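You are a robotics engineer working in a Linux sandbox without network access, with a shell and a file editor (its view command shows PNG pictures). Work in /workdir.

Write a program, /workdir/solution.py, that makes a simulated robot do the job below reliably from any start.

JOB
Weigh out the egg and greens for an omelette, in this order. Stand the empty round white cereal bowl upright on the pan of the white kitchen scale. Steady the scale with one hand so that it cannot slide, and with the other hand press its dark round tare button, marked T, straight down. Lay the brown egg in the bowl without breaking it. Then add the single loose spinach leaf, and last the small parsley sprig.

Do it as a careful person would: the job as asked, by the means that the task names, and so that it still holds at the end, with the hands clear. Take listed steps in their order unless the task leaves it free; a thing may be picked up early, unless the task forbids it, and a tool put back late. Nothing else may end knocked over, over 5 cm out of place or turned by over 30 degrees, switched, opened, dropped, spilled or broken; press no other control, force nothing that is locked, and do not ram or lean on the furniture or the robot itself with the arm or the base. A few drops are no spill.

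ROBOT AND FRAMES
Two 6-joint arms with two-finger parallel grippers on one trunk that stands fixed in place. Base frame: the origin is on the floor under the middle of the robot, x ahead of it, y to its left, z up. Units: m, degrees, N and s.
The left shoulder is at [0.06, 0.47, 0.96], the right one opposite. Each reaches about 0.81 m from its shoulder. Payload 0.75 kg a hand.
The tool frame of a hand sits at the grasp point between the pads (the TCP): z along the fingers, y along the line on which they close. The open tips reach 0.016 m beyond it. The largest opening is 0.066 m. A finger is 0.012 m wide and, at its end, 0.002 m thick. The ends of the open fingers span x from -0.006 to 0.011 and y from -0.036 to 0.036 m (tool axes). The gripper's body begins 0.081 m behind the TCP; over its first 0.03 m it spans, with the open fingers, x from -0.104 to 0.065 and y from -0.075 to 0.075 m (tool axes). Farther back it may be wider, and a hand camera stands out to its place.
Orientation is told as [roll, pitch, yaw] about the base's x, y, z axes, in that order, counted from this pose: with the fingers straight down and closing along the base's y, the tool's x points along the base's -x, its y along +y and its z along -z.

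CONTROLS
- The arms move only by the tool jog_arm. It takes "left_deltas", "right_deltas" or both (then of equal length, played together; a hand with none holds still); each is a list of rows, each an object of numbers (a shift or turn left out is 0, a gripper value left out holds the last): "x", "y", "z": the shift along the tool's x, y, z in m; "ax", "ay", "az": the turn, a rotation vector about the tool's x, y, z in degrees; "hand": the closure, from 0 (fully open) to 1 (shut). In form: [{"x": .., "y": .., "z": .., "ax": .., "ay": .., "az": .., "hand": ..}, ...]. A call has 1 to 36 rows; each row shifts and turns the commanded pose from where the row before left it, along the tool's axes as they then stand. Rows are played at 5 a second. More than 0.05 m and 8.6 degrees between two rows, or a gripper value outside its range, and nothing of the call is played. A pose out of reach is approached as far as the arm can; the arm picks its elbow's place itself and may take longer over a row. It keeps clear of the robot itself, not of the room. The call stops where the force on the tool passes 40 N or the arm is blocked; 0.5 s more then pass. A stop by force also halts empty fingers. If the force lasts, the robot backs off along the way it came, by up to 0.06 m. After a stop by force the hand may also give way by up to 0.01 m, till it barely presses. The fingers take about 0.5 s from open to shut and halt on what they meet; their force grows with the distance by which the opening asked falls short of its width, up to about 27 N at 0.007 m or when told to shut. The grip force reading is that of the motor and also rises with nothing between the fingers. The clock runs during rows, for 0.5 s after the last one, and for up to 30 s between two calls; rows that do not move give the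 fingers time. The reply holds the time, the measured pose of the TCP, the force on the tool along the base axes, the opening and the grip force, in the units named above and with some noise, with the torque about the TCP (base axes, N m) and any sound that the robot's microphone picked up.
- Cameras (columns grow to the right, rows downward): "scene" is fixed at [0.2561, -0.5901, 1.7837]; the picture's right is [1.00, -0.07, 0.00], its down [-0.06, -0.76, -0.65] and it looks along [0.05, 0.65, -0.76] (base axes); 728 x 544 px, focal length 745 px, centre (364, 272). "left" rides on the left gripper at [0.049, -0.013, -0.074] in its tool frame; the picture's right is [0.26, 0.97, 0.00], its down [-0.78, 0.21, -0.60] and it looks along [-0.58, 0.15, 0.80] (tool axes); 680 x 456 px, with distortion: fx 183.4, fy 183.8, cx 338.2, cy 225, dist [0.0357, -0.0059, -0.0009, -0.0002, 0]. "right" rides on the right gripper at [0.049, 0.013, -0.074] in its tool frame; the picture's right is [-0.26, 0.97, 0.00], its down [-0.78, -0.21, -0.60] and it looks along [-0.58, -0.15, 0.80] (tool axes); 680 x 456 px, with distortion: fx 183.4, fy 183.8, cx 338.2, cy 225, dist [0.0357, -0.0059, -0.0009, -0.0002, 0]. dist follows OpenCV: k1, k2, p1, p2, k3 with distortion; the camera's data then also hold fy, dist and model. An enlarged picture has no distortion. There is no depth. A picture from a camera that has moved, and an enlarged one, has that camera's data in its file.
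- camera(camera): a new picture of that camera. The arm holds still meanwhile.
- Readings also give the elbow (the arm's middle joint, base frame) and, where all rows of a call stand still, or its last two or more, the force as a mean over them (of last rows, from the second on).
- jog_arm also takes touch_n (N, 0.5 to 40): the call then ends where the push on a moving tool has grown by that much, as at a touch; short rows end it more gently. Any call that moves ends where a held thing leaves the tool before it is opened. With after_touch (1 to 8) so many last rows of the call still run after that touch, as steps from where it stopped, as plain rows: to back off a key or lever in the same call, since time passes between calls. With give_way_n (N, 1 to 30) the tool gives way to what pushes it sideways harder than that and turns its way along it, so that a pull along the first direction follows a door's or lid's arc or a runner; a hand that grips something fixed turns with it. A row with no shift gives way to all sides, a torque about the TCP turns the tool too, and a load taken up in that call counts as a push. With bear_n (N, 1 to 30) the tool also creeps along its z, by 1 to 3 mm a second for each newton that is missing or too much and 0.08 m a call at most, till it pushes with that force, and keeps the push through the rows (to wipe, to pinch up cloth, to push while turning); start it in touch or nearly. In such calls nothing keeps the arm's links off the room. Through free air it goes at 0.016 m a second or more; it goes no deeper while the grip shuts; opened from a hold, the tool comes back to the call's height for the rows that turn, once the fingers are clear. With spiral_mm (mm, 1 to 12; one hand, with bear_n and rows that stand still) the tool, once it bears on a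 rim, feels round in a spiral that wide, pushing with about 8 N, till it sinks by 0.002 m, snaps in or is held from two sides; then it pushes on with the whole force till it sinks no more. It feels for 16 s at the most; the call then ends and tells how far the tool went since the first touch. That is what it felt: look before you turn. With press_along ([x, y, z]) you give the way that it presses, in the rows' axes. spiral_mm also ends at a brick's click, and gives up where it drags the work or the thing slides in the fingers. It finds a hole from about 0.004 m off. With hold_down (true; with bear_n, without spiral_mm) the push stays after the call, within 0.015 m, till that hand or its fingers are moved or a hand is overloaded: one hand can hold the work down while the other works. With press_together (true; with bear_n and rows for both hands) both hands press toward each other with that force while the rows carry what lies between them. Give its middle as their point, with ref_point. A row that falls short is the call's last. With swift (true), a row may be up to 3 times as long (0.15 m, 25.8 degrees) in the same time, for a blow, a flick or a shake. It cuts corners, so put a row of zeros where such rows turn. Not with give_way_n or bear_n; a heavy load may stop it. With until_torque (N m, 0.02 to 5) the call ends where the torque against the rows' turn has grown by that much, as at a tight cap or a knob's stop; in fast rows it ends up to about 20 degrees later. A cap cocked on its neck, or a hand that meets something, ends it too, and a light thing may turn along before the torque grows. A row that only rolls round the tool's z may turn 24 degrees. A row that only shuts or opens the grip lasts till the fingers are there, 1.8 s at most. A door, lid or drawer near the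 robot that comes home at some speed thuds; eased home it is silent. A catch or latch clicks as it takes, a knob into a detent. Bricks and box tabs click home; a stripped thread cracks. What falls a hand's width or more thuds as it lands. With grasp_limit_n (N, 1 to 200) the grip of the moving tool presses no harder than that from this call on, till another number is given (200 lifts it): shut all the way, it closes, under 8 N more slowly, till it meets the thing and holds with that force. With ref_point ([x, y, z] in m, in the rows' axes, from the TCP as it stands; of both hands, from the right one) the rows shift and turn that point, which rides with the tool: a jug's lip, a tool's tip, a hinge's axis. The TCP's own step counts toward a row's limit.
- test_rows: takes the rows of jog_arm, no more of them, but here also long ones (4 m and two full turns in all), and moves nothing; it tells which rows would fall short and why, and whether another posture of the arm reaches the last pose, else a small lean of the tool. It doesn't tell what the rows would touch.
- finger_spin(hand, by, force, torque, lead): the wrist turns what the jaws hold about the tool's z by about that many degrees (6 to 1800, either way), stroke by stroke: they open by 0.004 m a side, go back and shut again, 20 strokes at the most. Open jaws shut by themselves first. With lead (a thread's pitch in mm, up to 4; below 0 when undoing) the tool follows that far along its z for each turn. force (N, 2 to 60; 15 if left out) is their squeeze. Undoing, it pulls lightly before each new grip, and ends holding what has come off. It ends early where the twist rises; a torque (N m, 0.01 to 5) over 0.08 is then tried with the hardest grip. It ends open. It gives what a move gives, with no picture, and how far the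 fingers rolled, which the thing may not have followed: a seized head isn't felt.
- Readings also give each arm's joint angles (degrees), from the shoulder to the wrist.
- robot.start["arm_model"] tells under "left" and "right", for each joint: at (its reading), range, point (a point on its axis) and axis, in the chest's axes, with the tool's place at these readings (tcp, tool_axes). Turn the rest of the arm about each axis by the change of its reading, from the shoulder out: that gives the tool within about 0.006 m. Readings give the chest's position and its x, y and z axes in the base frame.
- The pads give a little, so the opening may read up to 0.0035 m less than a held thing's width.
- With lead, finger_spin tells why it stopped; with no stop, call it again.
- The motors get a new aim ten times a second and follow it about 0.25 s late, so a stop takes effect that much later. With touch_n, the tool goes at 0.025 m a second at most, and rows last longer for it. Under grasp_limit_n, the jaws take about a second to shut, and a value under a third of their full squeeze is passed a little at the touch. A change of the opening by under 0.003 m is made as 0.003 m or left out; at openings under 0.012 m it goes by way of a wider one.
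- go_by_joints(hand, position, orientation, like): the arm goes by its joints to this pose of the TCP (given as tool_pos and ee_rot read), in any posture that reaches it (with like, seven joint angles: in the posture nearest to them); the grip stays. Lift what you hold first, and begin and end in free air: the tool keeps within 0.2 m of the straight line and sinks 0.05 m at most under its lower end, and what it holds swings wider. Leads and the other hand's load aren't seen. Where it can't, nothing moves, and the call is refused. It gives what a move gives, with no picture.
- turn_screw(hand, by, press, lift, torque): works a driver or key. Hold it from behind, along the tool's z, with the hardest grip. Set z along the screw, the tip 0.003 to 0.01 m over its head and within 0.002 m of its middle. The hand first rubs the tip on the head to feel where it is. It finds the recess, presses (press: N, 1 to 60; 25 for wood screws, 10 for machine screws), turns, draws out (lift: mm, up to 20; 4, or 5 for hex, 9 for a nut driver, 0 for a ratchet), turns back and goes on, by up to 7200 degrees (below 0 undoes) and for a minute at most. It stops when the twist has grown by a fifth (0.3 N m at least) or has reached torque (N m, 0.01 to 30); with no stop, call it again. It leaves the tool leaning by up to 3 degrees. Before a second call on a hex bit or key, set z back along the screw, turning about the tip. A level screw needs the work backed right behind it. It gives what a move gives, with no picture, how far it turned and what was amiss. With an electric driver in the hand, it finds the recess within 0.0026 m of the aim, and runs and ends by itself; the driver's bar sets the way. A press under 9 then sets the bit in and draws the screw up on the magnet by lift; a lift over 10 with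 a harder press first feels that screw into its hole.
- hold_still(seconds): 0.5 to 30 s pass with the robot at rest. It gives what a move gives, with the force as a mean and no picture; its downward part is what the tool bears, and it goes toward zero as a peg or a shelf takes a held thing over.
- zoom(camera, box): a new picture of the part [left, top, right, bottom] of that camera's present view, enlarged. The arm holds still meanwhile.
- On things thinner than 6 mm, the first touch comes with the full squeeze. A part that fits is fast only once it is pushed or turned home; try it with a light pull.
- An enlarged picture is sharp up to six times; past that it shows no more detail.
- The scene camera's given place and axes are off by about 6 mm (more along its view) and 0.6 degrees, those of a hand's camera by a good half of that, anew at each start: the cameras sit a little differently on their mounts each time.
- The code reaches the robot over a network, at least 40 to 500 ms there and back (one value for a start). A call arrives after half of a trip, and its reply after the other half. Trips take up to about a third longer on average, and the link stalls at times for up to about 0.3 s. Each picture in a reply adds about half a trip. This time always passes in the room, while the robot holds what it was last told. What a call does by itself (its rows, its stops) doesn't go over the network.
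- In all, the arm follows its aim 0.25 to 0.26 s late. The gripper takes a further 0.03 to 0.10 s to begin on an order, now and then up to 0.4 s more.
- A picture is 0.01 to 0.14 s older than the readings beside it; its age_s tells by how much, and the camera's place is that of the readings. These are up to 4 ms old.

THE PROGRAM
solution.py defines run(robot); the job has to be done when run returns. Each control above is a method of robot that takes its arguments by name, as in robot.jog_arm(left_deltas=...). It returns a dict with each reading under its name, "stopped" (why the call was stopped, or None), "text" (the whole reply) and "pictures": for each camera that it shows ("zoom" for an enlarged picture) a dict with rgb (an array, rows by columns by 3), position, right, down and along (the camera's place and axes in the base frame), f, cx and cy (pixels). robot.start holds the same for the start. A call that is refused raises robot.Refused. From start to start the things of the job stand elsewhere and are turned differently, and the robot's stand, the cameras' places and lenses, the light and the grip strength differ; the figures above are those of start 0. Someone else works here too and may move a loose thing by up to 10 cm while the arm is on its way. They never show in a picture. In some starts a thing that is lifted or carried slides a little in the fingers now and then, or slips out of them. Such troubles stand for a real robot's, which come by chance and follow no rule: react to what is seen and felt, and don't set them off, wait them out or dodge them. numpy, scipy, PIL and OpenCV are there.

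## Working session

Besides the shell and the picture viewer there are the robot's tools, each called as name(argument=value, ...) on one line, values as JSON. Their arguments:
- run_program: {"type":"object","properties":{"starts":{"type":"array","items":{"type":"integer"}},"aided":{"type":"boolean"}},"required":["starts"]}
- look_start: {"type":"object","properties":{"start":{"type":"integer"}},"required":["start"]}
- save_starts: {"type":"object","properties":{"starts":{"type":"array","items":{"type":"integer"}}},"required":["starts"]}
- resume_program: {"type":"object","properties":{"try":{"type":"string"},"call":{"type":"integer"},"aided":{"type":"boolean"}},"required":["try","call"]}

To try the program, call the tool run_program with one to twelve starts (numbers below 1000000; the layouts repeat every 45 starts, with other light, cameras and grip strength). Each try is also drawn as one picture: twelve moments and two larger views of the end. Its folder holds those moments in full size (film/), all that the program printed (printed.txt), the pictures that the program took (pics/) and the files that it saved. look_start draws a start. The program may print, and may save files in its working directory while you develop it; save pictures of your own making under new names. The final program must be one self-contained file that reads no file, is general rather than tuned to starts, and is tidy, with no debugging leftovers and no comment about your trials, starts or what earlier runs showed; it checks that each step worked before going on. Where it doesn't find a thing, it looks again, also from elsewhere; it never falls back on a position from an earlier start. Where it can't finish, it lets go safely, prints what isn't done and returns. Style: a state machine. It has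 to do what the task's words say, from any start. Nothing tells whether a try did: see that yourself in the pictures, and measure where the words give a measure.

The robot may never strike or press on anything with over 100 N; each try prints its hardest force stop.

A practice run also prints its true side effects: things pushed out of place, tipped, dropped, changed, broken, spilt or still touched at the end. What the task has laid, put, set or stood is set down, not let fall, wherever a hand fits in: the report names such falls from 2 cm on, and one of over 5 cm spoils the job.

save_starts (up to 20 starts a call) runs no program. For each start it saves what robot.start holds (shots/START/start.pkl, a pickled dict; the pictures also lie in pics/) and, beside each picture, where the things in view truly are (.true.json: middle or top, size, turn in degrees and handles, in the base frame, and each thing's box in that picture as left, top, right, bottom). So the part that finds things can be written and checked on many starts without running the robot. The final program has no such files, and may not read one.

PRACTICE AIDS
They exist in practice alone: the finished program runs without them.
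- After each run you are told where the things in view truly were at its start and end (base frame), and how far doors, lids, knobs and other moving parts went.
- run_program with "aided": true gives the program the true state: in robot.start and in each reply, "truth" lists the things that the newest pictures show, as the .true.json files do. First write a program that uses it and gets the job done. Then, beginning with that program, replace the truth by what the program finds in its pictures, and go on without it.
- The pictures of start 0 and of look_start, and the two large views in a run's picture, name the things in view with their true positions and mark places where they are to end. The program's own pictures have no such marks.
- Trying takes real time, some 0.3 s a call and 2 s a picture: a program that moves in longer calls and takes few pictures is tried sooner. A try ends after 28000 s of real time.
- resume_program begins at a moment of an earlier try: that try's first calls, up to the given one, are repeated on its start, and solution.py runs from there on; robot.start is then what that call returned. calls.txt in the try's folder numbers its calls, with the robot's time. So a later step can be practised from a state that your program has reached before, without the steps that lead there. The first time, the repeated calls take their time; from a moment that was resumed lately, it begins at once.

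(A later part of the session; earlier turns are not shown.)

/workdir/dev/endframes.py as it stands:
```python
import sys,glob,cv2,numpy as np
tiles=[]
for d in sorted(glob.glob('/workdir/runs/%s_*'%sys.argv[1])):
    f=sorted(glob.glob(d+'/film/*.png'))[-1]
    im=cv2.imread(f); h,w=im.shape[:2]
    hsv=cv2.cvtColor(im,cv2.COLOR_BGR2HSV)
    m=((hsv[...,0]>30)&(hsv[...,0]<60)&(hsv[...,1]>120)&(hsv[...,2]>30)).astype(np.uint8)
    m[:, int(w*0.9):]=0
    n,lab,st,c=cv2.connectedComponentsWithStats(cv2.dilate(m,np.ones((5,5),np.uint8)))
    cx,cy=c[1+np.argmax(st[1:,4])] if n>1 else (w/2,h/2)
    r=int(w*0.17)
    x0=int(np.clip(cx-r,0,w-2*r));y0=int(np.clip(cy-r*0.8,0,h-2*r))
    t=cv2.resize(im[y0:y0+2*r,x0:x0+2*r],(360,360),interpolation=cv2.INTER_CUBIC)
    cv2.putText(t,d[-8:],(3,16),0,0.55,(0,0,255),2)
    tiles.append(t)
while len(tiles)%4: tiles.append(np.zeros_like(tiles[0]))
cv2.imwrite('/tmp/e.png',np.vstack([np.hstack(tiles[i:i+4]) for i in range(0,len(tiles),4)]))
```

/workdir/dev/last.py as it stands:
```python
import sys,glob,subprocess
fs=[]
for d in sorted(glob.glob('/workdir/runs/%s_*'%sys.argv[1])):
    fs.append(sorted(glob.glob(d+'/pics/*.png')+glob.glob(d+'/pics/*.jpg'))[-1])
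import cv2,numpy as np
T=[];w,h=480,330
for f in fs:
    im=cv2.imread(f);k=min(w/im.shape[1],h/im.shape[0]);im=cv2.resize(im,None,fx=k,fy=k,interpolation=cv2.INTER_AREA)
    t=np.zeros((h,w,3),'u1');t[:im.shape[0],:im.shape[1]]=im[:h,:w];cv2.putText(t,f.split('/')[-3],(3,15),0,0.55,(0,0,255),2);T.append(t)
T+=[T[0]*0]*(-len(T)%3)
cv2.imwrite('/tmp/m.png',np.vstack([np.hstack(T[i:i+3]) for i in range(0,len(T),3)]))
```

```bash
cd /workdir && md5sum solution.py && cp solution.py keep/final_c.py && wc -l solution.py && python3 dev/last.py 061 && python3 dev/endframes.py 061 && ls
```

```text
c817f3ace868d689651dd705b993896f  solution.py
2060 solution.py
build.py
dev
keep
log.txt
pics
runs
shots
solution.py
src
start0
```

View /tmp/m.png

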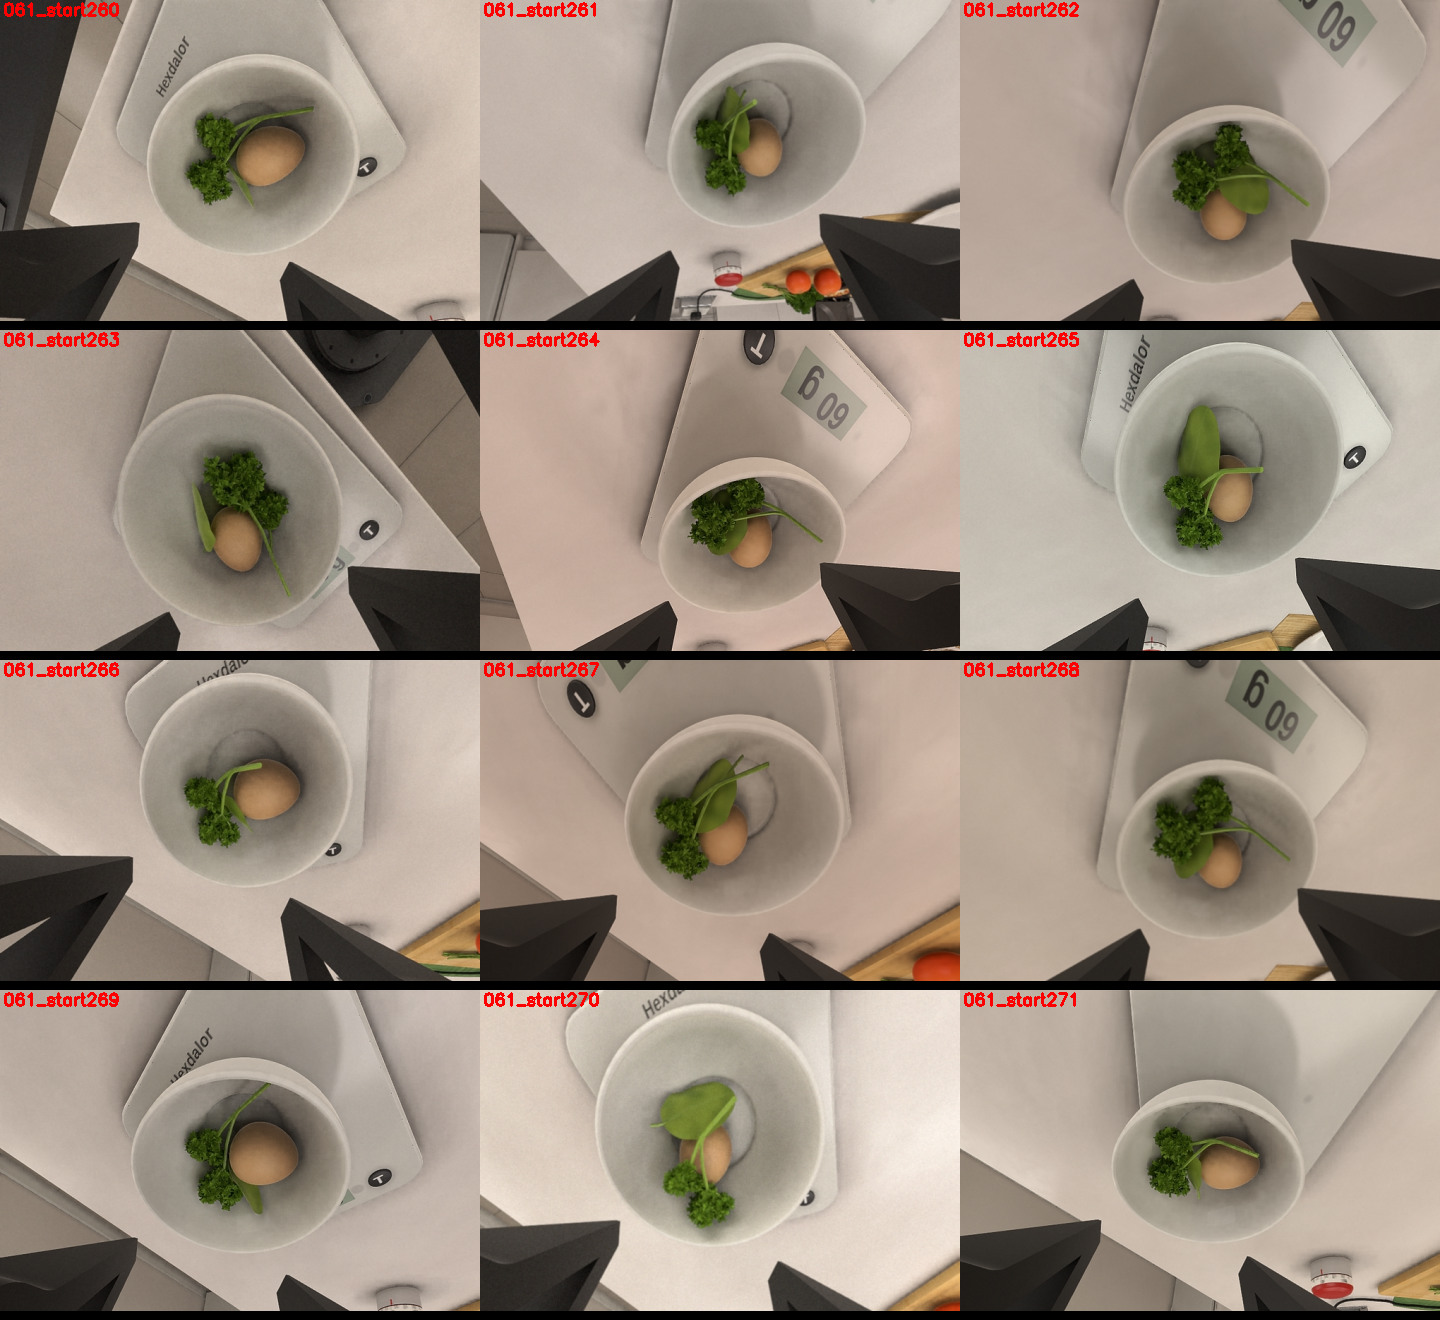

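View /tmp/e.png

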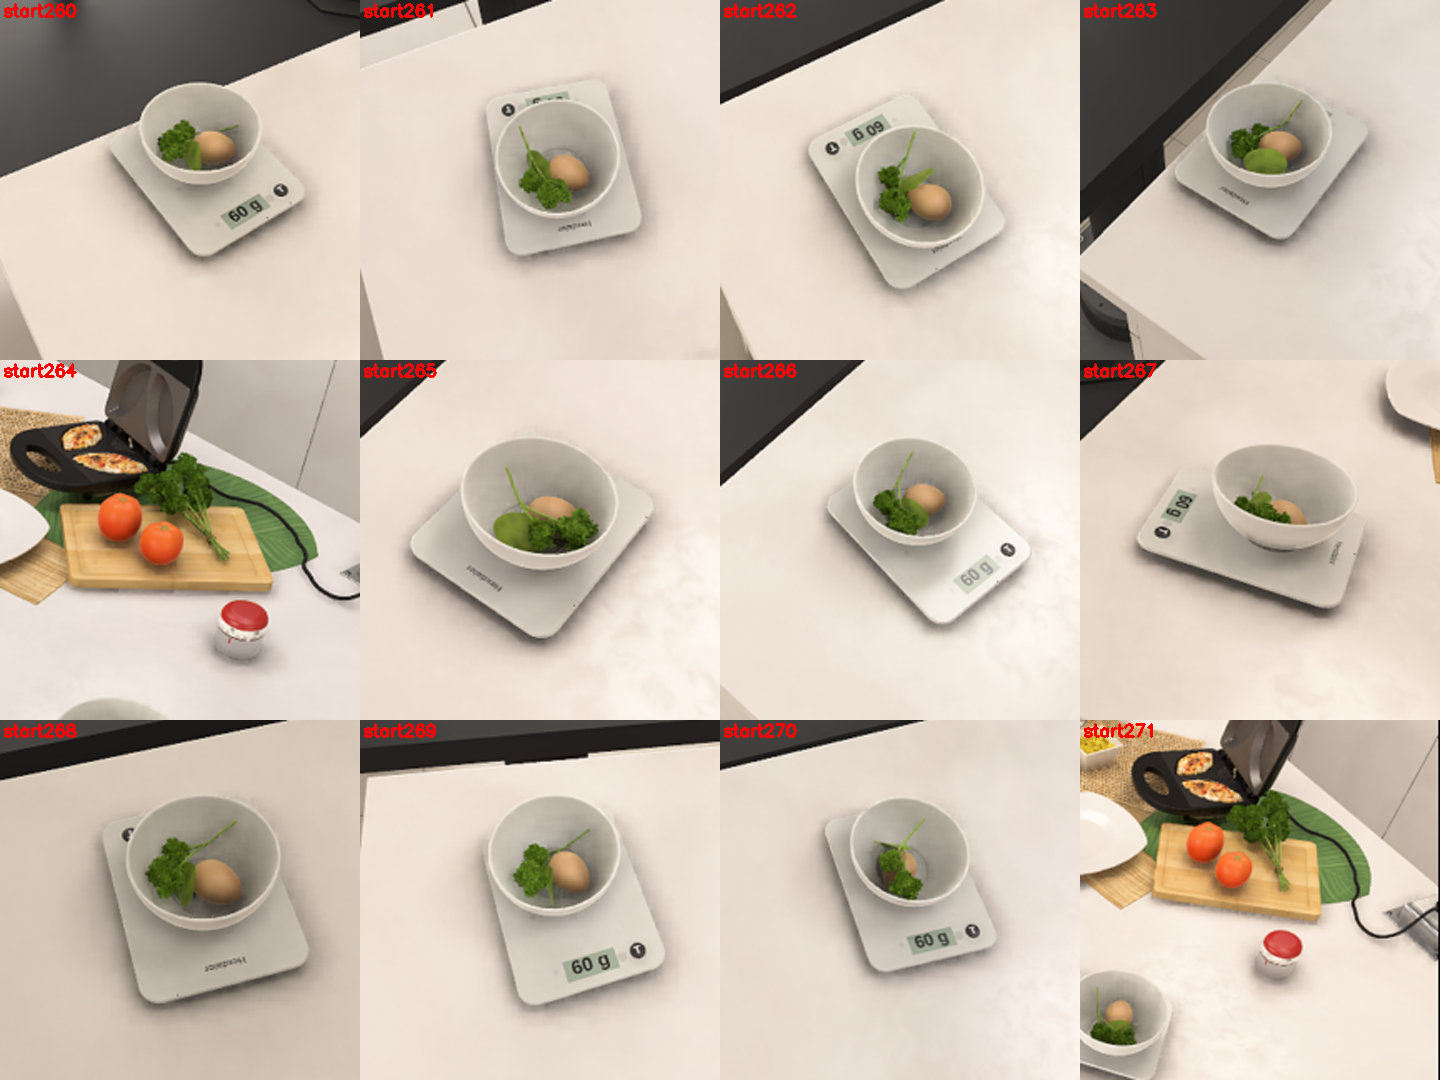

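```bash
cd /workdir && ls runs | tail -14 && cat runs/061_start264/printed.txt && grep -n -i -E "stop|force" runs/061_start264/calls.txt | head -20; head -c 1500 runs/061_start264/calls.txt; ls runs/061_start264
```

```text
060_start258
060_start259
061_start260
061_start261
061_start262
061_start263
061_start264
061_start265
061_start266
061_start267
061_start268
061_start269
061_start270
061_start271
While laying the egg in the bowl: the right arm was stopped in row 3 (right hand): the force on the tool passed its limit at 40 N (the readings are from after the stop).
While adding the spinach leaf: the right arm was stopped in row 5 (right hand): the held thing left the tool.
While adding the parsley sprig: the left arm was stopped in row 3 (left hand): the force on the tool passed its limit at 40 N (the readings are from after the stop).
While adding the parsley sprig: the left arm was stopped in row 3 (left hand): the force on the tool passed its limit at 40 N (the readings are from after the stop).
All done.
1 1.8 s zoom
2 5.7 s jog_arm
3 9.3 s jog_arm
4 9.3 s zoom
5 11.4 s jog_arm
6 11.5 s zoom
7 11.9 s zoom
8 16.0 s jog_arm
9 20.0 s jog_arm
10 20.0 s zoom
11 22.1 s jog_arm
12 22.1 s zoom
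13 27.3 s jog_arm
14 27.3 s zoom
15 35.5 s jog_arm
16 35.6 s zoom
17 40.6 s jog_arm
18 40.7 s zoom
19 42.4 s jog_arm
20 42.5 s zoom
21 43.9 s jog_arm
22 45.0 s jog_arm
23 46.2 s jog_arm
24 47.4 s jog_arm
25 48.5 s jog_arm
26 49.3 s jog_arm
27 51.1 s jog_arm
28 51.2 s zoom
29 55.9 s jog_arm
30 55.9 s zoom
31 57.3 s jog_arm
32 58.7 s jog_arm
33 59.4 s jog_arm
34 60.2 s jog_arm
35 61.0 s jog_arm
36 61.7 s jog_arm
37 62.5 s jog_arm
38 64.5 s jog_arm
39 66.7 s jog_arm
40 70.3 s jog_arm
41 70.3 s zoom
42 76.5 s jog_arm
43 82.1 s jog_arm
44 82.1 s zoom
45 83.7 s jog_arm
46 83.7 s zoom
47 85.3 s jog_arm
48 86.5 s jog_arm
49 87.7 s jog_arm
50 88.8 s jog_arm
51 90.0 s jog_arm
52 90.8 s jog_arm
53 92.5 s jog_arm
54 93.9 s jog_arm
55 95.1 s jog_arm
56 95.2 s zoom
57 99.4 s jog_arm
58 99.5 s zoom
59 101.0 s jog_arm
60 102.2 s jog_arm
61 103.0 s jog_arm
62 103.7 s jog_arm
63 104.5 s jog_arm
64 106.5 s jog_arm
65 108.5 s jog_arm
66 111.9 s jog_arm
67 111.9 s zoom
68 118.0 s jog_arm
69 124.0 s jog_arm
70 124.1 s zoom
71 125.7 s jog_arm
72 127.3 s jog_arm
73 128.1 s jog_arm
74 128.8 s jog_arm
75 129.6 s jog_arm
76 130.4 s jog_arm
77 131.1 s jog_arm
78 131.9 s jog_arm
79 132.7 s jog_arm
80 133.4 s jog_arm
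81 137.9 s jog_arm
82 137.9 s zoom
83 138.9 s jog_arm
84 140.3 s jog_arm
85 141.5 s jog_arm
86 142.3 s jog_acalls.txt
film
film.png
pics
printed.txt
solution.py
```

```bash
cd /workdir && sed -n 1,700p solution.py
```

```text
"""Weigh out an egg, a spinach leaf and a parsley sprig in a tared bowl.

The scene camera finds the things. Each arm is calibrated against the scale with its own camera,
which then guides every grasp. A state machine works through the steps and checks each of them.
Lengths are in metres and angles in radians unless a name says otherwise.
"""
from dataclasses import dataclass, replace
from enum import Enum, auto
from functools import lru_cache, partial
from itertools import chain, product

import cv2
import numpy as np
from scipy import ndimage
from scipy.optimize import least_squares
from scipy.spatial import ConvexHull
from scipy.spatial.distance import cdist
from scipy.spatial.transform import Rotation

# ---------------------------------------------------------------- the things

COUNTER = 0.900
WORK_AREA = np.array([[0.17, -0.52], [0.74, 0.56]])

SCALE_TOP = COUNTER + 0.018
SCALE_HALF = np.array([0.110, 0.085])
SCALE_SLAB = 0.0058
# Places on the scale's face: u runs from its middle toward the display, v toward the button's side.
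PAN = np.array([-0.018, 0.0])
PAN_HALF = np.array([0.070, 0.073])
BUTTON = np.array([0.0865, 0.055])
BUTTON_RADIUS = 0.009
BUTTON_TOP = SCALE_TOP + 0.003
DISPLAY = np.array([0.087, 0.0])
DISPLAY_HALF = np.array([0.012, 0.030])

BOWL_HEIGHT = 0.068
RIM_RADIUS = 0.074
FOOT_RADIUS = 0.030
BOWL_FLOOR = 0.008
# The middle of the bowl's wall as radius and height above the foot, from the floor to the rim.
BOWL_WALL = np.array([[0.0, 0.0045], [0.030, 0.0045], [0.039, 0.010], [0.050, 0.019], [0.060, 0.0295],
                      [0.066, 0.040], [0.070, 0.052], [0.073, 0.065]])
WALL_HALF = 0.0035


@dataclass(frozen=True)
class Food:
    name: str
    middle: float        # height of its middle over what it lies on
    half_height: float
    heaped: float        # how high over the bowl's floor it comes to lie on what is there before it
    area: float          # as seen from above
    bite: float          # how far the fingertips reach past its middle
    squeeze: float       # N
    skew: float          # how far from square across it the fingers hold it best
    turn_cost: float     # of gripping it a radian off that
    lean_cost: float     # of the fingers leaning by a radian
    tilt_cost: float     # of one fingertip standing a radian higher than the other
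    grips: tuple         # how far from the best place along it it may be taken


EGG = Food("egg", 0.020, 0.021, 0.0, 0.00178, 0.012, 8.0, 0.0, 1.6, 4.0, 12.0, (0.0,))
SPINACH = Food("spinach leaf", 0.005, 0.004, 0.016, 0.00165, 0.003, 2.5, 0.18, 25.0, 45.0, 200.0, (0.0,))
PARSLEY = Food("parsley sprig", 0.019, 0.015, 0.024, 0.00190, 0.013, 4.5, -0.17, 6.0, 4.0, 15.0,
               (-0.032, -0.009, 0.0, 0.009, 0.032))
GREENS = (SPINACH, PARSLEY)
FOODS = (EGG, *GREENS)

# ---------------------------------------------------------------- the robot

SHOULDERS = {"left": np.array([0.06, 0.47, 0.96]), "right": np.array([0.06, -0.47, 0.96])}
SHOULDER, ELBOW, PITCH = 1, 2, 4
UPPER_ARM = np.array([0.06, 0.0, 0.30])
FOREARM = 0.30
HAND = 0.20
TIP = 0.016
TIP_MIDDLE = 0.0025
TIP_HALF_WIDTH = 0.006
FULL_OPENING = 0.066
FULL_SQUEEZE = 200.0
CAMERA = np.array([0.049, 0.0, -0.074])
FINGERS_DOWN = np.diag([-1.0, 1.0, -1.0])

# ---------------------------------------------------------------- geometry

UP = np.array([0.0, 0.0, 1.0])


def rot_x(angle):
    c, s = np.cos(angle), np.sin(angle)
    return np.array([[1.0, 0.0, 0.0], [0.0, c, -s], [0.0, s, c]])


def rot_y(angle):
    c, s = np.cos(angle), np.sin(angle)
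    return np.array([[c, 0.0, s], [0.0, 1.0, 0.0], [-s, 0.0, c]])


def rot_z(angle):
    c, s = np.cos(angle), np.sin(angle)
    return np.array([[c, -s, 0.0], [s, c, 0.0], [0.0, 0.0, 1.0]])


def turn(vector):
    return Rotation.from_rotvec(vector).as_matrix()


def turn_of(matrix):
    return Rotation.from_matrix(matrix).as_rotvec()


def heading(angle):
    return np.stack([np.cos(angle), np.sin(angle)], -1)


def bearing(vector):
    return np.arctan2(vector[1], vector[0])


def wrap(angle):
    return (angle + np.pi) % (2 * np.pi) - np.pi


def at(xy, z):
    """The point or points xy at height z."""
    xy = np.asarray(xy, float)[..., :2]
    return np.concatenate([xy, np.broadcast_to(z, xy.shape[:-1])[..., None]], -1)


def norm(vector):
    return np.linalg.norm(vector, axis=-1)


def degrees(low, high, step):
    """Angles from low to high degrees, in radians."""
    return np.radians(np.arange(low, high + step / 2, step))


def rings(*radii, count=8):
    """The origin and points on circles about it."""
    spokes = heading(np.arange(count) * 2 * np.pi / count)
    return np.vstack([np.zeros((1, 2))] + [radius * spokes for radius in radii])


def closure(opening):
    return float(np.clip(1 - opening / FULL_OPENING, 0, 1))


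class Setback(Exception):
    """A step did not go as planned."""


# ---------------------------------------------------------------- pictures

def blur(image, sigma):
    return cv2.GaussianBlur(image, (0, 0), sigma)


def disc(radius):
    size = 2 * max(1, int(round(radius))) + 1
    return cv2.getStructuringElement(cv2.MORPH_ELLIPSE, (size, size))


def morph(mask, operation, radius):
    return cv2.morphologyEx(mask.astype(np.uint8), operation, disc(radius)) > 0


def sample(image, pixels, outside=0.0):
    return ndimage.map_coordinates(image, [pixels[..., 1], pixels[..., 0]], order=1, cval=outside)


class View:
    """A picture together with its camera."""

    def __init__(self, picture):
        self.rgb = picture["rgb"]
        self.position = np.array(picture["position"], float)
        u, _, vt = np.linalg.svd([picture["right"], picture["down"], picture["along"]])
        self.axes = u @ vt
        self.focal = np.array([picture["f"], picture.get("fy", picture["f"])], float)
        self.middle = np.array([picture["cx"], picture["cy"]], float)
        self.distortion = np.array(picture.get("dist", np.zeros(5)), float)
        self.size = np.array(self.rgb.shape[1::-1])

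    def project(self, points):
        local = (np.asarray(points) - self.position) @ self.axes.T
        depth = np.maximum(local[..., 2], 1e-4)
        x, y = local[..., 0] / depth, local[..., 1] / depth
        k1, k2, p1, p2, k3 = self.distortion
        r2 = np.minimum(x * x + y * y, 6.0)
        gain = 1 + r2 * (k1 + r2 * (k2 + r2 * k3))
        bent = [x * gain + 2 * p1 * x * y + p2 * (r2 + 2 * x * x),
                y * gain + p1 * (r2 + 2 * y * y) + 2 * p2 * x * y]
        return np.stack(bent, -1) * self.focal + self.middle

    def shows(self, points, margin=0):
        pixels = self.project(points)
        return np.all((pixels >= margin) & (pixels <= self.size - 1 - margin), -1)

    def box(self, points):
        """The part of the picture that holds the points, or None if that is next to nothing."""
        pixels = np.clip(self.project(points), 0, self.size)
        low, high = pixels.min(0), pixels.max(0)
        return [float(v) for v in (*low, *high)] if np.all(high - low > 24) else None

    def slide(self, point, z):
        """Where the line of sight through the point reaches height z."""
        ray = point - self.position
        return self.position + ray * (z - self.position[2]) / ray[2]


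class Plan:
    """A view redrawn from above on the level plane at height z, with the counter's white as 1."""

    def __init__(self, view, area, z, step=0.001):
        self.view, self.z, self.step = view, z, step
        self.origin = np.array(area[0], float)
        xs, ys = (np.arange(area[0][i], area[1][i], step) for i in (0, 1))
        self.xy = np.stack(np.meshgrid(xs, ys), -1)
        pixels = view.project(at(self.xy, z))
        self.seen = np.all((pixels >= 1) & (pixels <= view.size - 2), -1)
        pixels = np.clip(pixels, -1, view.size).astype(np.float32)
        rgb = view.rgb.astype(np.float32)
        middle = at(np.mean(area, 0), z)
        pixels_per_step = view.focal[0] * step / norm(middle - view.position)
        if pixels_per_step > 1.3:
            rgb = blur(rgb, 0.4 * pixels_per_step)
        rgb = cv2.remap(rgb, pixels[..., 0], pixels[..., 1], cv2.INTER_LINEAR,
                        borderMode=cv2.BORDER_REPLICATE)
        self.rgb = rgb / self._white(rgb)
        red, green, blue = np.moveaxis(blur(self.rgb, 0.0006 / step), -1, 0)
        self.light = self.rgb.mean(-1)
        self.value = np.maximum(red, green)
        self.colour = (self.value - blue) / (self.value + 0.08) * self.seen
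        self.greenness = (green - red) / (self.value + 0.08)
        self.hidden = ~self.seen | self._robot()

    def _white(self, rgb):
        pixels = rgb[::3, ::3][self.seen[::3, ::3]]
        pixels = pixels[(pixels.min(1) > 0.7 * pixels.max(1)) & (pixels.max(1) > 90)]
        if len(pixels) < 30:
            return np.full(3, 200.0, np.float32)
        light = pixels.mean(1)
        low, high = np.percentile(light, [55, 90])
        return pixels[(light >= low) & (light <= high)].mean(0)

    def _robot(self):
        dark = (self.value < 0.45) & (self.colour < 0.15) & self.seen
        labels, count = ndimage.label(dark)
        large = np.bincount(labels.ravel(), minlength=count + 1) * self.step ** 2 > 0.0007
        large[labels[morph(~self.seen, cv2.MORPH_DILATE, 1)]] = True
        large[0] = False
        return morph(large[labels], cv2.MORPH_DILATE, 0.002 / self.step)

    def pick(self, image, xy, outside=0.0):
        return sample(image.astype(np.float32), (np.asarray(xy) - self.origin) / self.step, outside)


def around(xy, reach):
    return np.array([xy[:2] - reach, xy[:2] + reach])


# ---------------------------------------------------------------- finding the food

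@dataclass
class Sighting:
    xy: np.ndarray
    angle: float        # direction of its longer side
    length: float
    width: float
    whole: bool         # nothing hides a part of it
    outline: np.ndarray  # points that it covers, stalk included
    balls: np.ndarray    # middles and radii of balls that fill it
    floor: float         # height of what it lies on

    def moved(self, xy, angle, floor):
        """The same thing turned by the angle and laid elsewhere."""
        spin = rot_z(angle)[:2, :2].T
        balls = np.c_[(self.balls[:, :2] - self.xy) @ spin + xy, self.balls[:, 2:] + [floor - self.floor, 0.0]]
        return replace(self, xy=xy, angle=self.angle + angle, outline=(self.outline - self.xy) @ spin + xy,
                       balls=balls, floor=floor)


def fill_with_balls(plan, mask, thickest):
    depth = ndimage.distance_transform_edt(mask)[mask] * plan.step
    points, balls = plan.xy[mask], []
    while len(points) and len(balls) < 24:
        k = np.argmax(depth)
        radius = np.clip(depth[k], 0.003, thickest)
        balls.append([*points[k], plan.z, radius])
        left = norm(points - points[k]) > radius + 0.005
        points, depth = points[left], depth[left]
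    return np.array(balls)


def food_mask(plan, food):
    coloured = plan.colour > 0.19
    if food is EGG:
        return ndimage.binary_fill_holes(coloured & (plan.greenness < -0.03) & (plan.greenness > -0.36))
    green = (plan.colour > 0.24) & (plan.greenness > -0.01) & (plan.value > 0.1)
    core = morph(green, cv2.MORPH_ERODE, 0.002 / plan.step).astype(np.float32)
    # In light and in shade, spinach is a yellower green than parsley, whose stalk is told by its thinness.
    red_share, green_share = (blur(core * plan.rgb[..., k], 0.004 / plan.step) for k in (0, 1))
    spinach = (green_share > 0.005) & (red_share > 0.79 * green_share)
    return green & (spinach if food is SPINACH else ~(spinach & morph(green, cv2.MORPH_OPEN, 0.0035 / plan.step)))


def find_food(view, food, area, floor=COUNTER, step=0.001):
    """The best match for the food within the area, taken to lie at height floor, or None."""
    plan = Plan(view, area, floor + food.middle, step)
    mask = food_mask(plan, food)
    solid = morph(morph(mask, cv2.MORPH_CLOSE, 0.0015 / step), cv2.MORPH_OPEN, 0.004 / step)
    groups, count = ndimage.label(morph(solid, cv2.MORPH_DILATE, (0.006 if food is PARSLEY else 0.001) / step))
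    best, least = None, np.inf
    for label in range(1, count + 1):
        blob = solid & (groups == label)
        body = plan.xy[blob]
        xy = body.mean(0)
        # Seen at a slant, the thing's height stretches its outline along the line of sight.
        slant = (xy - view.position[:2]) / (view.position[2] - plan.z)
        stretch = food.half_height ** 2 / 4 * np.outer(slant, slant)
        spread = np.cov(body.T)
        variances, directions = np.linalg.eigh(spread - stretch)
        width, length = 4 * np.sqrt(np.maximum(variances, 1e-6))
        expected = food.area * np.sqrt(1 + np.pi * food.half_height ** 2 / food.area * (slant @ slant))
        share = len(body) * step ** 2 / expected
        if not 0.25 < share < 1.9 or length > (0.115 if food is PARSLEY else 0.085):
            continue
        near = morph(blob, cv2.MORPH_DILATE, 0.003 / step)
        rim = morph(blob, cv2.MORPH_DILATE, 0.012 / step) & ~morph(blob, cv2.MORPH_DILATE, 0.005 / step)
        edge = np.ones_like(blob)
        edge[1:-1, 1:-1] = plan.hidden[1:-1, 1:-1]
        cut = np.count_nonzero(near & edge) * step ** 2 > 2e-5
        misfit = abs(np.log(share)) + 3 * np.mean(mask[rim]) + 0.2 * cut
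        if misfit < min(least, 1.7):
            parts, _ = ndimage.label(morph(mask, cv2.MORPH_DILATE, 0.002 / step))
            outline = blob | mask & np.isin(parts, parts[blob & mask])
            best, least = Sighting(xy, bearing(directions[:, 1]), length, width, share > 0.6 and not cut,
                                   plan.xy[outline], fill_with_balls(plan, outline, food.half_height), floor), misfit
    return best


# ---------------------------------------------------------------- finding the bowl

def rim_strength(plan, centres, radii):
    """How much the circles with these centres and radii look like the bright rim."""
    spokes = heading(np.linspace(0, 2 * np.pi, 120, endpoint=False))
    light = blur(np.log(plan.light + 0.05), 0.0007 / plan.step)
    covered = morph(plan.hidden | (plan.colour > 0.2), cv2.MORPH_DILATE, 0.003 / plan.step)
    circles = centres[:, None] + radii[:, None, None] * spokes
    inner, top, outer = (plan.pick(light, circles + offset * spokes) for offset in (-0.004, 0.0, 0.004))
    seen = plan.pick(covered, circles, 1.0) < 0.5
    ridge = 0.6 * np.tanh((top - inner) / 0.035) + 0.4 * np.tanh((top - outer) / 0.035)
    return (ridge * seen).sum(1) / np.maximum(seen.sum(1), 70)


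def find_bowl(view, area, floor=COUNTER):
    """The middle of the upright bowl within the area and the strength of the match, or None."""
    z, step = floor + BOWL_HEIGHT, 0.0015
    plan = Plan(view, [area[0] - 0.085, area[1] + 0.085], z, step)
    light = np.log(plan.light + 0.05)
    fine = blur(light, 0.8) - blur(light, 3.0)
    slope = cv2.Sobel(fine, cv2.CV_32F, 1, 0) + 1j * cv2.Sobel(fine, cv2.CV_32F, 0, 1)
    size = np.abs(slope) + 1e-6
< truncated lines 366-417 >
        reach = half[1 - axis] - corner
        for side in (-1, 1):
            normal = side * np.eye(2)[axis]
            for along in np.linspace(-reach, reach, int(2 * reach / spacing) + 1):
                points.append(middle + normal * half + along * np.eye(2)[1 - axis])
                normals.append(normal)
    return np.array(points), np.array(normals)


def scale_edges():
    """The scale's edges about the middle of its face: points, outward directions and kinds."""
    spokes = heading(np.linspace(0, 2 * np.pi, 20, endpoint=False))
    parts = {"outline": box_edges(np.zeros(2), SCALE_HALF, 0.022, 0.006),
             "display": box_edges(DISPLAY, DISPLAY_HALF, 0.003, 0.0035),
             "button": (BUTTON + BUTTON_RADIUS * spokes, spokes)}
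    kinds = np.concatenate([[kind] * len(points) for kind, (points, _) in parts.items()])
    points, normals = (at(np.vstack([part[i] for part in parts.values()]), 0.0) for i in (0, 1))
    return points, normals, kinds


class ScaleFit:
    """Fits the scale's edges to a view. A pose is the middle of its face and a rotation vector."""

    POINTS, NORMALS, KINDS = scale_edges()

    def __init__(self, view, angle, bowl=None):
        self.view, self.base, self.bowl = view, rot_z(angle), bowl
        rgb = np.log(view.rgb.astype(np.float32) + 8)
        self.light = blur(rgb.mean(-1), 0.9)
        self.green = blur(rgb[..., 1] - rgb[..., 0], 1.2)
        white = np.percentile(self.light, 90)
        dark = morph(self.light < white - 0.8, cv2.MORPH_OPEN, 2)
        labels, _ = ndimage.label(dark)
        border = np.concatenate([labels[0], labels[-1], labels[:, 0], labels[:, -1]])
        coloured = blur(rgb[..., :2].max(-1) - rgb[..., 2], 1.2) > 0.4
        self.covered = morph(np.isin(labels, border[border > 0]) | coloured, cv2.MORPH_DILATE, 4).astype(np.float32)

    def edges(self, pose):
        axes = turn(pose[3:]) @ self.base
        points, normals = self.POINTS @ axes.T + pose[:3], self.NORMALS @ axes.T
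        facing = np.sum((self.view.position - points) * normals, -1) > 0
        rise = np.where(self.KINDS == "button", np.where(facing, 0.0, BUTTON_TOP - SCALE_TOP),
                        np.where((self.KINDS == "outline") & facing, -SCALE_SLAB, 0.0))
        return points + rise[:, None] * axes[:, 2], normals

    def search(self, pose, reach):
        """For each edge point its pixel and direction, how far off the likeliest edge is and its strength."""
        points, normals = self.edges(pose)
        pixels = self.view.project(points)
        along = self.view.project(points + 0.001 * np.cross(UP, normals)) - pixels
        across = along[:, ::-1] * [1, -1] / (norm(along)[:, None] + 1e-9)
        across *= np.sign(np.sum((self.view.project(points + 0.001 * normals) - pixels) * across, -1))[:, None]
        offsets = np.arange(-reach - 1, reach + 1.1, 0.5)
        line = pixels[:, None] + offsets[None, :, None] * across[:, None]
        light, green = (v[:, 4:] - v[:, :-4] for v in (sample(self.light, line), sample(self.green, line)))
        kinds = self.KINDS[:, None]
        strength = np.where(kinds == "outline", -0.6 * light - 2 * green,
                            np.where(kinds == "display", 0.3 * np.clip(light, -0.3, 0.1) - 2 * green, 0.4 * light))
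        offsets = offsets[2:-2]
        best = np.argmax(strength * np.exp(-0.3 * (offsets / reach) ** 2), 1)
        clear = sample(self.covered, line, 1.0).max(1) < 0.5
        if self.bowl is not None:
            clear &= ~behind_bowl(self.view.position, points, self.bowl)
        return pixels, across, offsets[best], strength[np.arange(len(best)), best] * clear

    def score(self, pose, reach=0.001):
        """The share of the edges that are found within reach of where the pose puts them."""
        return np.mean(np.clip(self.search(pose, self.in_pixels(pose, reach))[3] / 0.04, 0, 1))

    def in_pixels(self, pose, length):
        depth = max((pose[:3] - self.view.position) @ self.view.axes[2], 0.05)
        return max(1.5, round(2 * length * self.view.focal[0] / depth) / 2)

    def refine(self, pose, slack, reaches):
        """The fitted pose and its covariance. slack tells how far each of its numbers may stray; 0 pins it."""
        basis = np.diag(slack)[:, slack > 0]
        values = np.zeros(basis.shape[1])
        for length in reaches:
            reach = self.in_pixels(pose, length)
            pixels, across, offset, strength = self.search(pose + basis @ values, reach)
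            weight = np.clip(strength / 0.03, 0, 1) * (strength > 0.008)
            target = pixels + across * offset[:, None]

            def residuals(v):
                miss = np.sum((self.view.project(self.edges(pose + basis @ v)[0]) - target) * across, -1)
                return np.concatenate([miss * weight, 0.5 * v])

            result = least_squares(residuals, values, loss="cauchy", f_scale=reach / 3, max_nfev=8)
            values = result.x
        # Neighbouring edge points err together, so each counts as known to a few pixels only.
        information = result.jac.T @ result.jac / 2.5 ** 2 + 0.01 * np.eye(len(values))
        return pose + basis @ values, basis @ np.linalg.inv(information) @ basis.T


def dark_spots(plan):
    """How dark the plan is against its surroundings, and the button-like spots in it, best first."""
    white = blur(cv2.morphologyEx(blur(plan.light, 1.0), cv2.MORPH_CLOSE, disc(18)), 4.0)
    dark = (np.clip(1 - plan.light / (white + 1e-3), 0, 1) * (plan.colour < 0.2) * ~plan.hidden).astype(np.float32)
    radius = norm(np.stack(np.meshgrid(*[np.arange(-17, 18)] * 2), -1))
    spot, ring = radius < 8, (radius > 13) & (radius < 17)
    match = cv2.filter2D(dark, -1, (spot / spot.sum() - 1.5 * ring / ring.sum()).astype(np.float32))
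    peaks = (match == ndimage.maximum_filter(match, 21)) & (match > 0.2)
    return dark, sorted(zip(plan.xy[peaks], match[peaks]), key=lambda pair: -pair[1])


def guesses_by_button(plan):
    """Poses of the scale that a dark round button with a display beside it suggests, best first."""
    dark, spots = dark_spots(plan)
    edge, outward = box_edges(DISPLAY - BUTTON, DISPLAY_HALF, 0.005, 0.005)
    tint = np.clip(plan.greenness, -0.2, 0.2) * (plan.colour < 0.2) * 3 + np.minimum(dark, 0.25)
    angles = np.radians(np.arange(0, 360, 2.0))
    turns = np.stack([rot_z(a)[:2, :2].T for a in angles])
    guesses = []
    for xy, match in spots:
        inside, outside = (plan.pick(tint, xy + (edge + d * outward) @ turns) for d in (-0.004, 0.005))
        contrast = np.clip(inside - outside, -0.3, 0.3).mean(1)
        k = np.argmax(contrast)
        if contrast[k] > 0.06:
            guesses.append((contrast[k] + 0.3 * match, Scale(xy - BUTTON @ turns[k], angles[k])))
    return [scale for _, scale in sorted(guesses, key=lambda guess: -guess[0])[:3]]


def guesses_by_display(plan):
    """Poses of the scale that a pale green patch of the display's size suggests."""
    glass = (plan.greenness > 0.06) & (plan.colour < 0.24) & ~plan.hidden
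    labels, count = ndimage.label(morph(morph(glass, cv2.MORPH_CLOSE, 5), cv2.MORPH_OPEN, 4))
    for label in range(1, count + 1):
        patch = plan.xy[labels == label]
        if 0.7 < len(patch) * plan.step ** 2 / np.prod(2 * DISPLAY_HALF) < 1.4:
            across = bearing(np.linalg.eigh(np.cov(patch.T))[1][:, 0])
            for angle in (across, across + np.pi):
                yield Scale(patch.mean(0) - rot_z(angle)[:2, :2] @ DISPLAY, angle)


def find_scale(view, area, bowl=None, known=None):
    """The scale, lying flat with its button or display within the area, and the strength of the match; or None."""
    plan = Plan(view, area, SCALE_TOP + 0.001)
    best = None
    for guess in chain([known] if known else [], guesses_by_button(plan), guesses_by_display(plan)):
        fit = ScaleFit(view, guess.angle, bowl)
        pose, _ = fit.refine(np.r_[guess.xy, SCALE_TOP, 0, 0, 0], np.array([0.01, 0.01, 0, 0, 0, 0.1]),
                             (0.008, 0.005, 0.003, 0.0015))
        score = fit.score(pose)
        if best is None or score > best[1]:
            best = Scale(pose[:2], guess.angle + pose[5]), score
    return best


def sight_scale(view, scale, bowl=None):
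    """Where the known scale seems to be in a view whose camera may be some degrees off.

    Gives the pose, its covariance and the strength of the match.
    """
    fit = ScaleFit(view, scale.angle, bowl)
    middle, button = at(scale.xy, SCALE_TOP), at(scale.place(BUTTON), SCALE_TOP + 0.001)
    starts = [np.r_[middle, 0, 0, 0]]
    for xy, _ in dark_spots(Plan(view, around(button, 0.11), button[2]))[1][:3]:
        expected, seen = (ray / norm(ray) for ray in (button - view.position, at(xy, button[2]) - view.position))
        swings = [turn(seen * roll) @ turn(np.cross(expected, seen)) for roll in np.radians(np.arange(-10, 11, 2))]
        poses = [np.r_[view.position + swing @ (middle - view.position), turn_of(swing)] for swing in swings]
        starts += sorted(poses, key=lambda pose: -fit.score(pose, 0.004))[:2]
    slack = np.array([0.015, 0.015, 0.015, 0.05, 0.05, 0.05])
    fits = [fit.refine(start, slack, (0.008, 0.005, 0.003, 0.002, 0.0015)) for start in starts]
    return max(((pose, covariance, fit.score(pose)) for pose, covariance in fits), key=lambda result: result[2])


def find_button(view, scale):
    """The tare button near where it is expected, or None."""
    expected = scale.place(BUTTON)
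    plan = Plan(view, around(expected, 0.05), BUTTON_TOP - 0.001)
    dark, spots = dark_spots(plan)
    for xy, _ in spots:
        if norm(xy - expected) < 0.025:
            blob = morph(dark > 0.4, cv2.MORPH_CLOSE, 4) & (norm(plan.xy - xy) < 1.5 * BUTTON_RADIUS)
            if 0.7 < blob.sum() * plan.step ** 2 / (np.pi * BUTTON_RADIUS ** 2) < 1.5:
                return plan.xy[blob].mean(0)
    return None


def text_length(view, scale):
    """How far the text on the scale's display runs, or None if the whole display is not in view."""
    step = 0.0005
    us, vs = (np.arange(-half, half, step) for half in DISPLAY_HALF + 0.009)
    pixels = view.project(at(scale.place(DISPLAY + np.stack(np.meshgrid(us, vs), -1)), SCALE_TOP))
    red, green = (blur(np.log(sample(view.rgb[..., k].astype(np.float32), pixels) + 8), 1.0) for k in (0, 1))
    tint = green - red - np.percentile((green - red)[green > np.percentile(green, 70)], 30)
    labels, count = ndimage.label(morph(tint > 0.06, cv2.MORPH_OPEN, 1))
    if not count:
        return None
    outline = cv2.convexHull(np.argwhere(labels.T == 1 + np.argmax(np.bincount(labels.ravel())[1:])).astype(np.int32))
    glass = cv2.fillConvexPoly(np.zeros(labels.shape, np.uint8), outline, 1) > 0
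    share = glass.sum() * step ** 2 / np.prod(2 * DISPLAY_HALF)
    glass = morph(glass, cv2.MORPH_ERODE, 2)
    ink = glass & (green < np.median(green[glass]) - 0.35) if 0.82 < share < 1.3 else np.zeros_like(glass)
    written = vs[ink.sum(1) > 1]
    return np.ptp(written) if len(written) else None


def find_mount(view, tcp, axes, opening):
    """How far the hand's camera sits from its given place (tool axes), told by the open fingertips; or None."""
    step = 0.0002
    xs, ys = np.arange(-0.016, 0.028, step), np.arange(0.0, 0.058, step)
    corners = []
    for side in (-1, 1):
        points = at(np.stack(np.meshgrid(xs, side * ys), -1), TIP) @ axes.T + tcp
        value = sample(blur(view.rgb.max(-1).astype(np.float32), 0.6), view.project(points))
        finger_level, back_level = np.percentile(value, [8, 70])
        dark = (value < finger_level + min(0.3 * (back_level - finger_level), 28)).astype(np.uint8)
        labels, count = ndimage.label(cv2.morphologyEx(dark, cv2.MORPH_OPEN, np.ones((9, 9), np.uint8)))
        if back_level < finger_level + 50 or count == 0:
            return None
        rows, columns = np.nonzero(labels == 1 + np.argmax(np.bincount(labels.ravel())[1:]))
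        end = rows < rows.min() + 0.004 / step
        if rows.min() == 0 or columns.max() == len(xs) - 1 or columns.max() - columns[end].max() > 0.001 / step:
            return None
        corners.append([xs[columns[end].max()] + 3 * step, side * (ys[rows.min()] - step)])
    corners = np.array(corners)
    camera = (view.position - tcp) @ axes
    ratio = opening / (corners[1, 1] - corners[0, 1])
    seen = at(corners.mean(0), TIP) - camera
    offset = np.array([TIP_MIDDLE + TIP_HALF_WIDTH, 0.0, TIP]) - ratio * seen - camera
    return offset if abs(corners[0, 0] - corners[1, 0]) < 0.002 and norm(offset) < 0.018 else None


# ---------------------------------------------------------------- kinematics

@dataclass
class Pose:
    point: np.ndarray
    axes: np.ndarray

    def shifted(self, vector):
        return Pose(self.point + vector, self.axes)

    def carry(self, local):
        return self.point + np.asarray(local) @ self.axes.T

    def local(self, points):
        return (np.asarray(points) - self.point) @ self.axes

    def toward(self, other, share):
        return Pose(self.point + share * (other.point - self.point),
                    self.axes @ turn(share * turn_of(self.axes.T @ other.axes)))

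    def gap(self, other):
        return norm(other.point - self.point), norm(turn_of(self.axes.T @ other.axes))


def read_pose(reply, side):
    turned = Rotation.from_euler("xyz", reply[f"{side}_ee_rot"], degrees=True).as_matrix()
    return Pose(np.array(reply[f"{side}_tool_pos"]), turned @ FINGERS_DOWN)


def arm_points(side, joints):
    """Elbow, wrist and the tool's pose."""
    waist = rot_z(joints[0])
    elbow = SHOULDERS[side] + waist @ rot_y(joints[SHOULDER]) @ UPPER_ARM
    forearm = waist @ rot_y(joints[SHOULDER] + joints[ELBOW])
    wrist = elbow + FOREARM * forearm[:, 2]
    axes = forearm @ rot_z(joints[3]) @ rot_y(joints[PITCH]) @ rot_z(joints[5])
    return elbow, wrist, Pose(wrist + HAND * axes[:, 2], axes)


def forward(side, joints):
    return arm_points(side, joints)[2]


def inverse(side, pose):
    """Joints with the elbow up; a pose out of reach gives the stretched arm."""
    wrist = pose.point - HAND * pose.axes[:, 2] - SHOULDERS[side]
    upper, kink = norm(UPPER_ARM), np.arctan2(UPPER_ARM[0], UPPER_ARM[2])
    bend = np.arccos(np.clip((wrist @ wrist - upper ** 2 - FOREARM ** 2) / (2 * upper * FOREARM), -1, 1))
    waist = bearing(wrist)
    shoulder = (np.arctan2(norm(wrist[:2]), wrist[2]) - kink
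                - np.arctan2(FOREARM * np.sin(bend), upper + FOREARM * np.cos(bend)))
    rest = (rot_z(waist) @ rot_y(shoulder + bend + kink)).T @ pose.axes
    return np.array([waist, shoulder, bend + kink, np.arctan2(rest[1, 2], rest[0, 2]),
                     np.arccos(np.clip(rest[2, 2], -1, 1)), np.arctan2(rest[2, 1], -rest[2, 0])])


def tool_axes(facing, lean=0.0, lean_toward=None):
    """Fingers down with the camera looking toward the bearing facing, then their tips swung out by lean."""
    toward = facing if lean_toward is None else lean_toward
```

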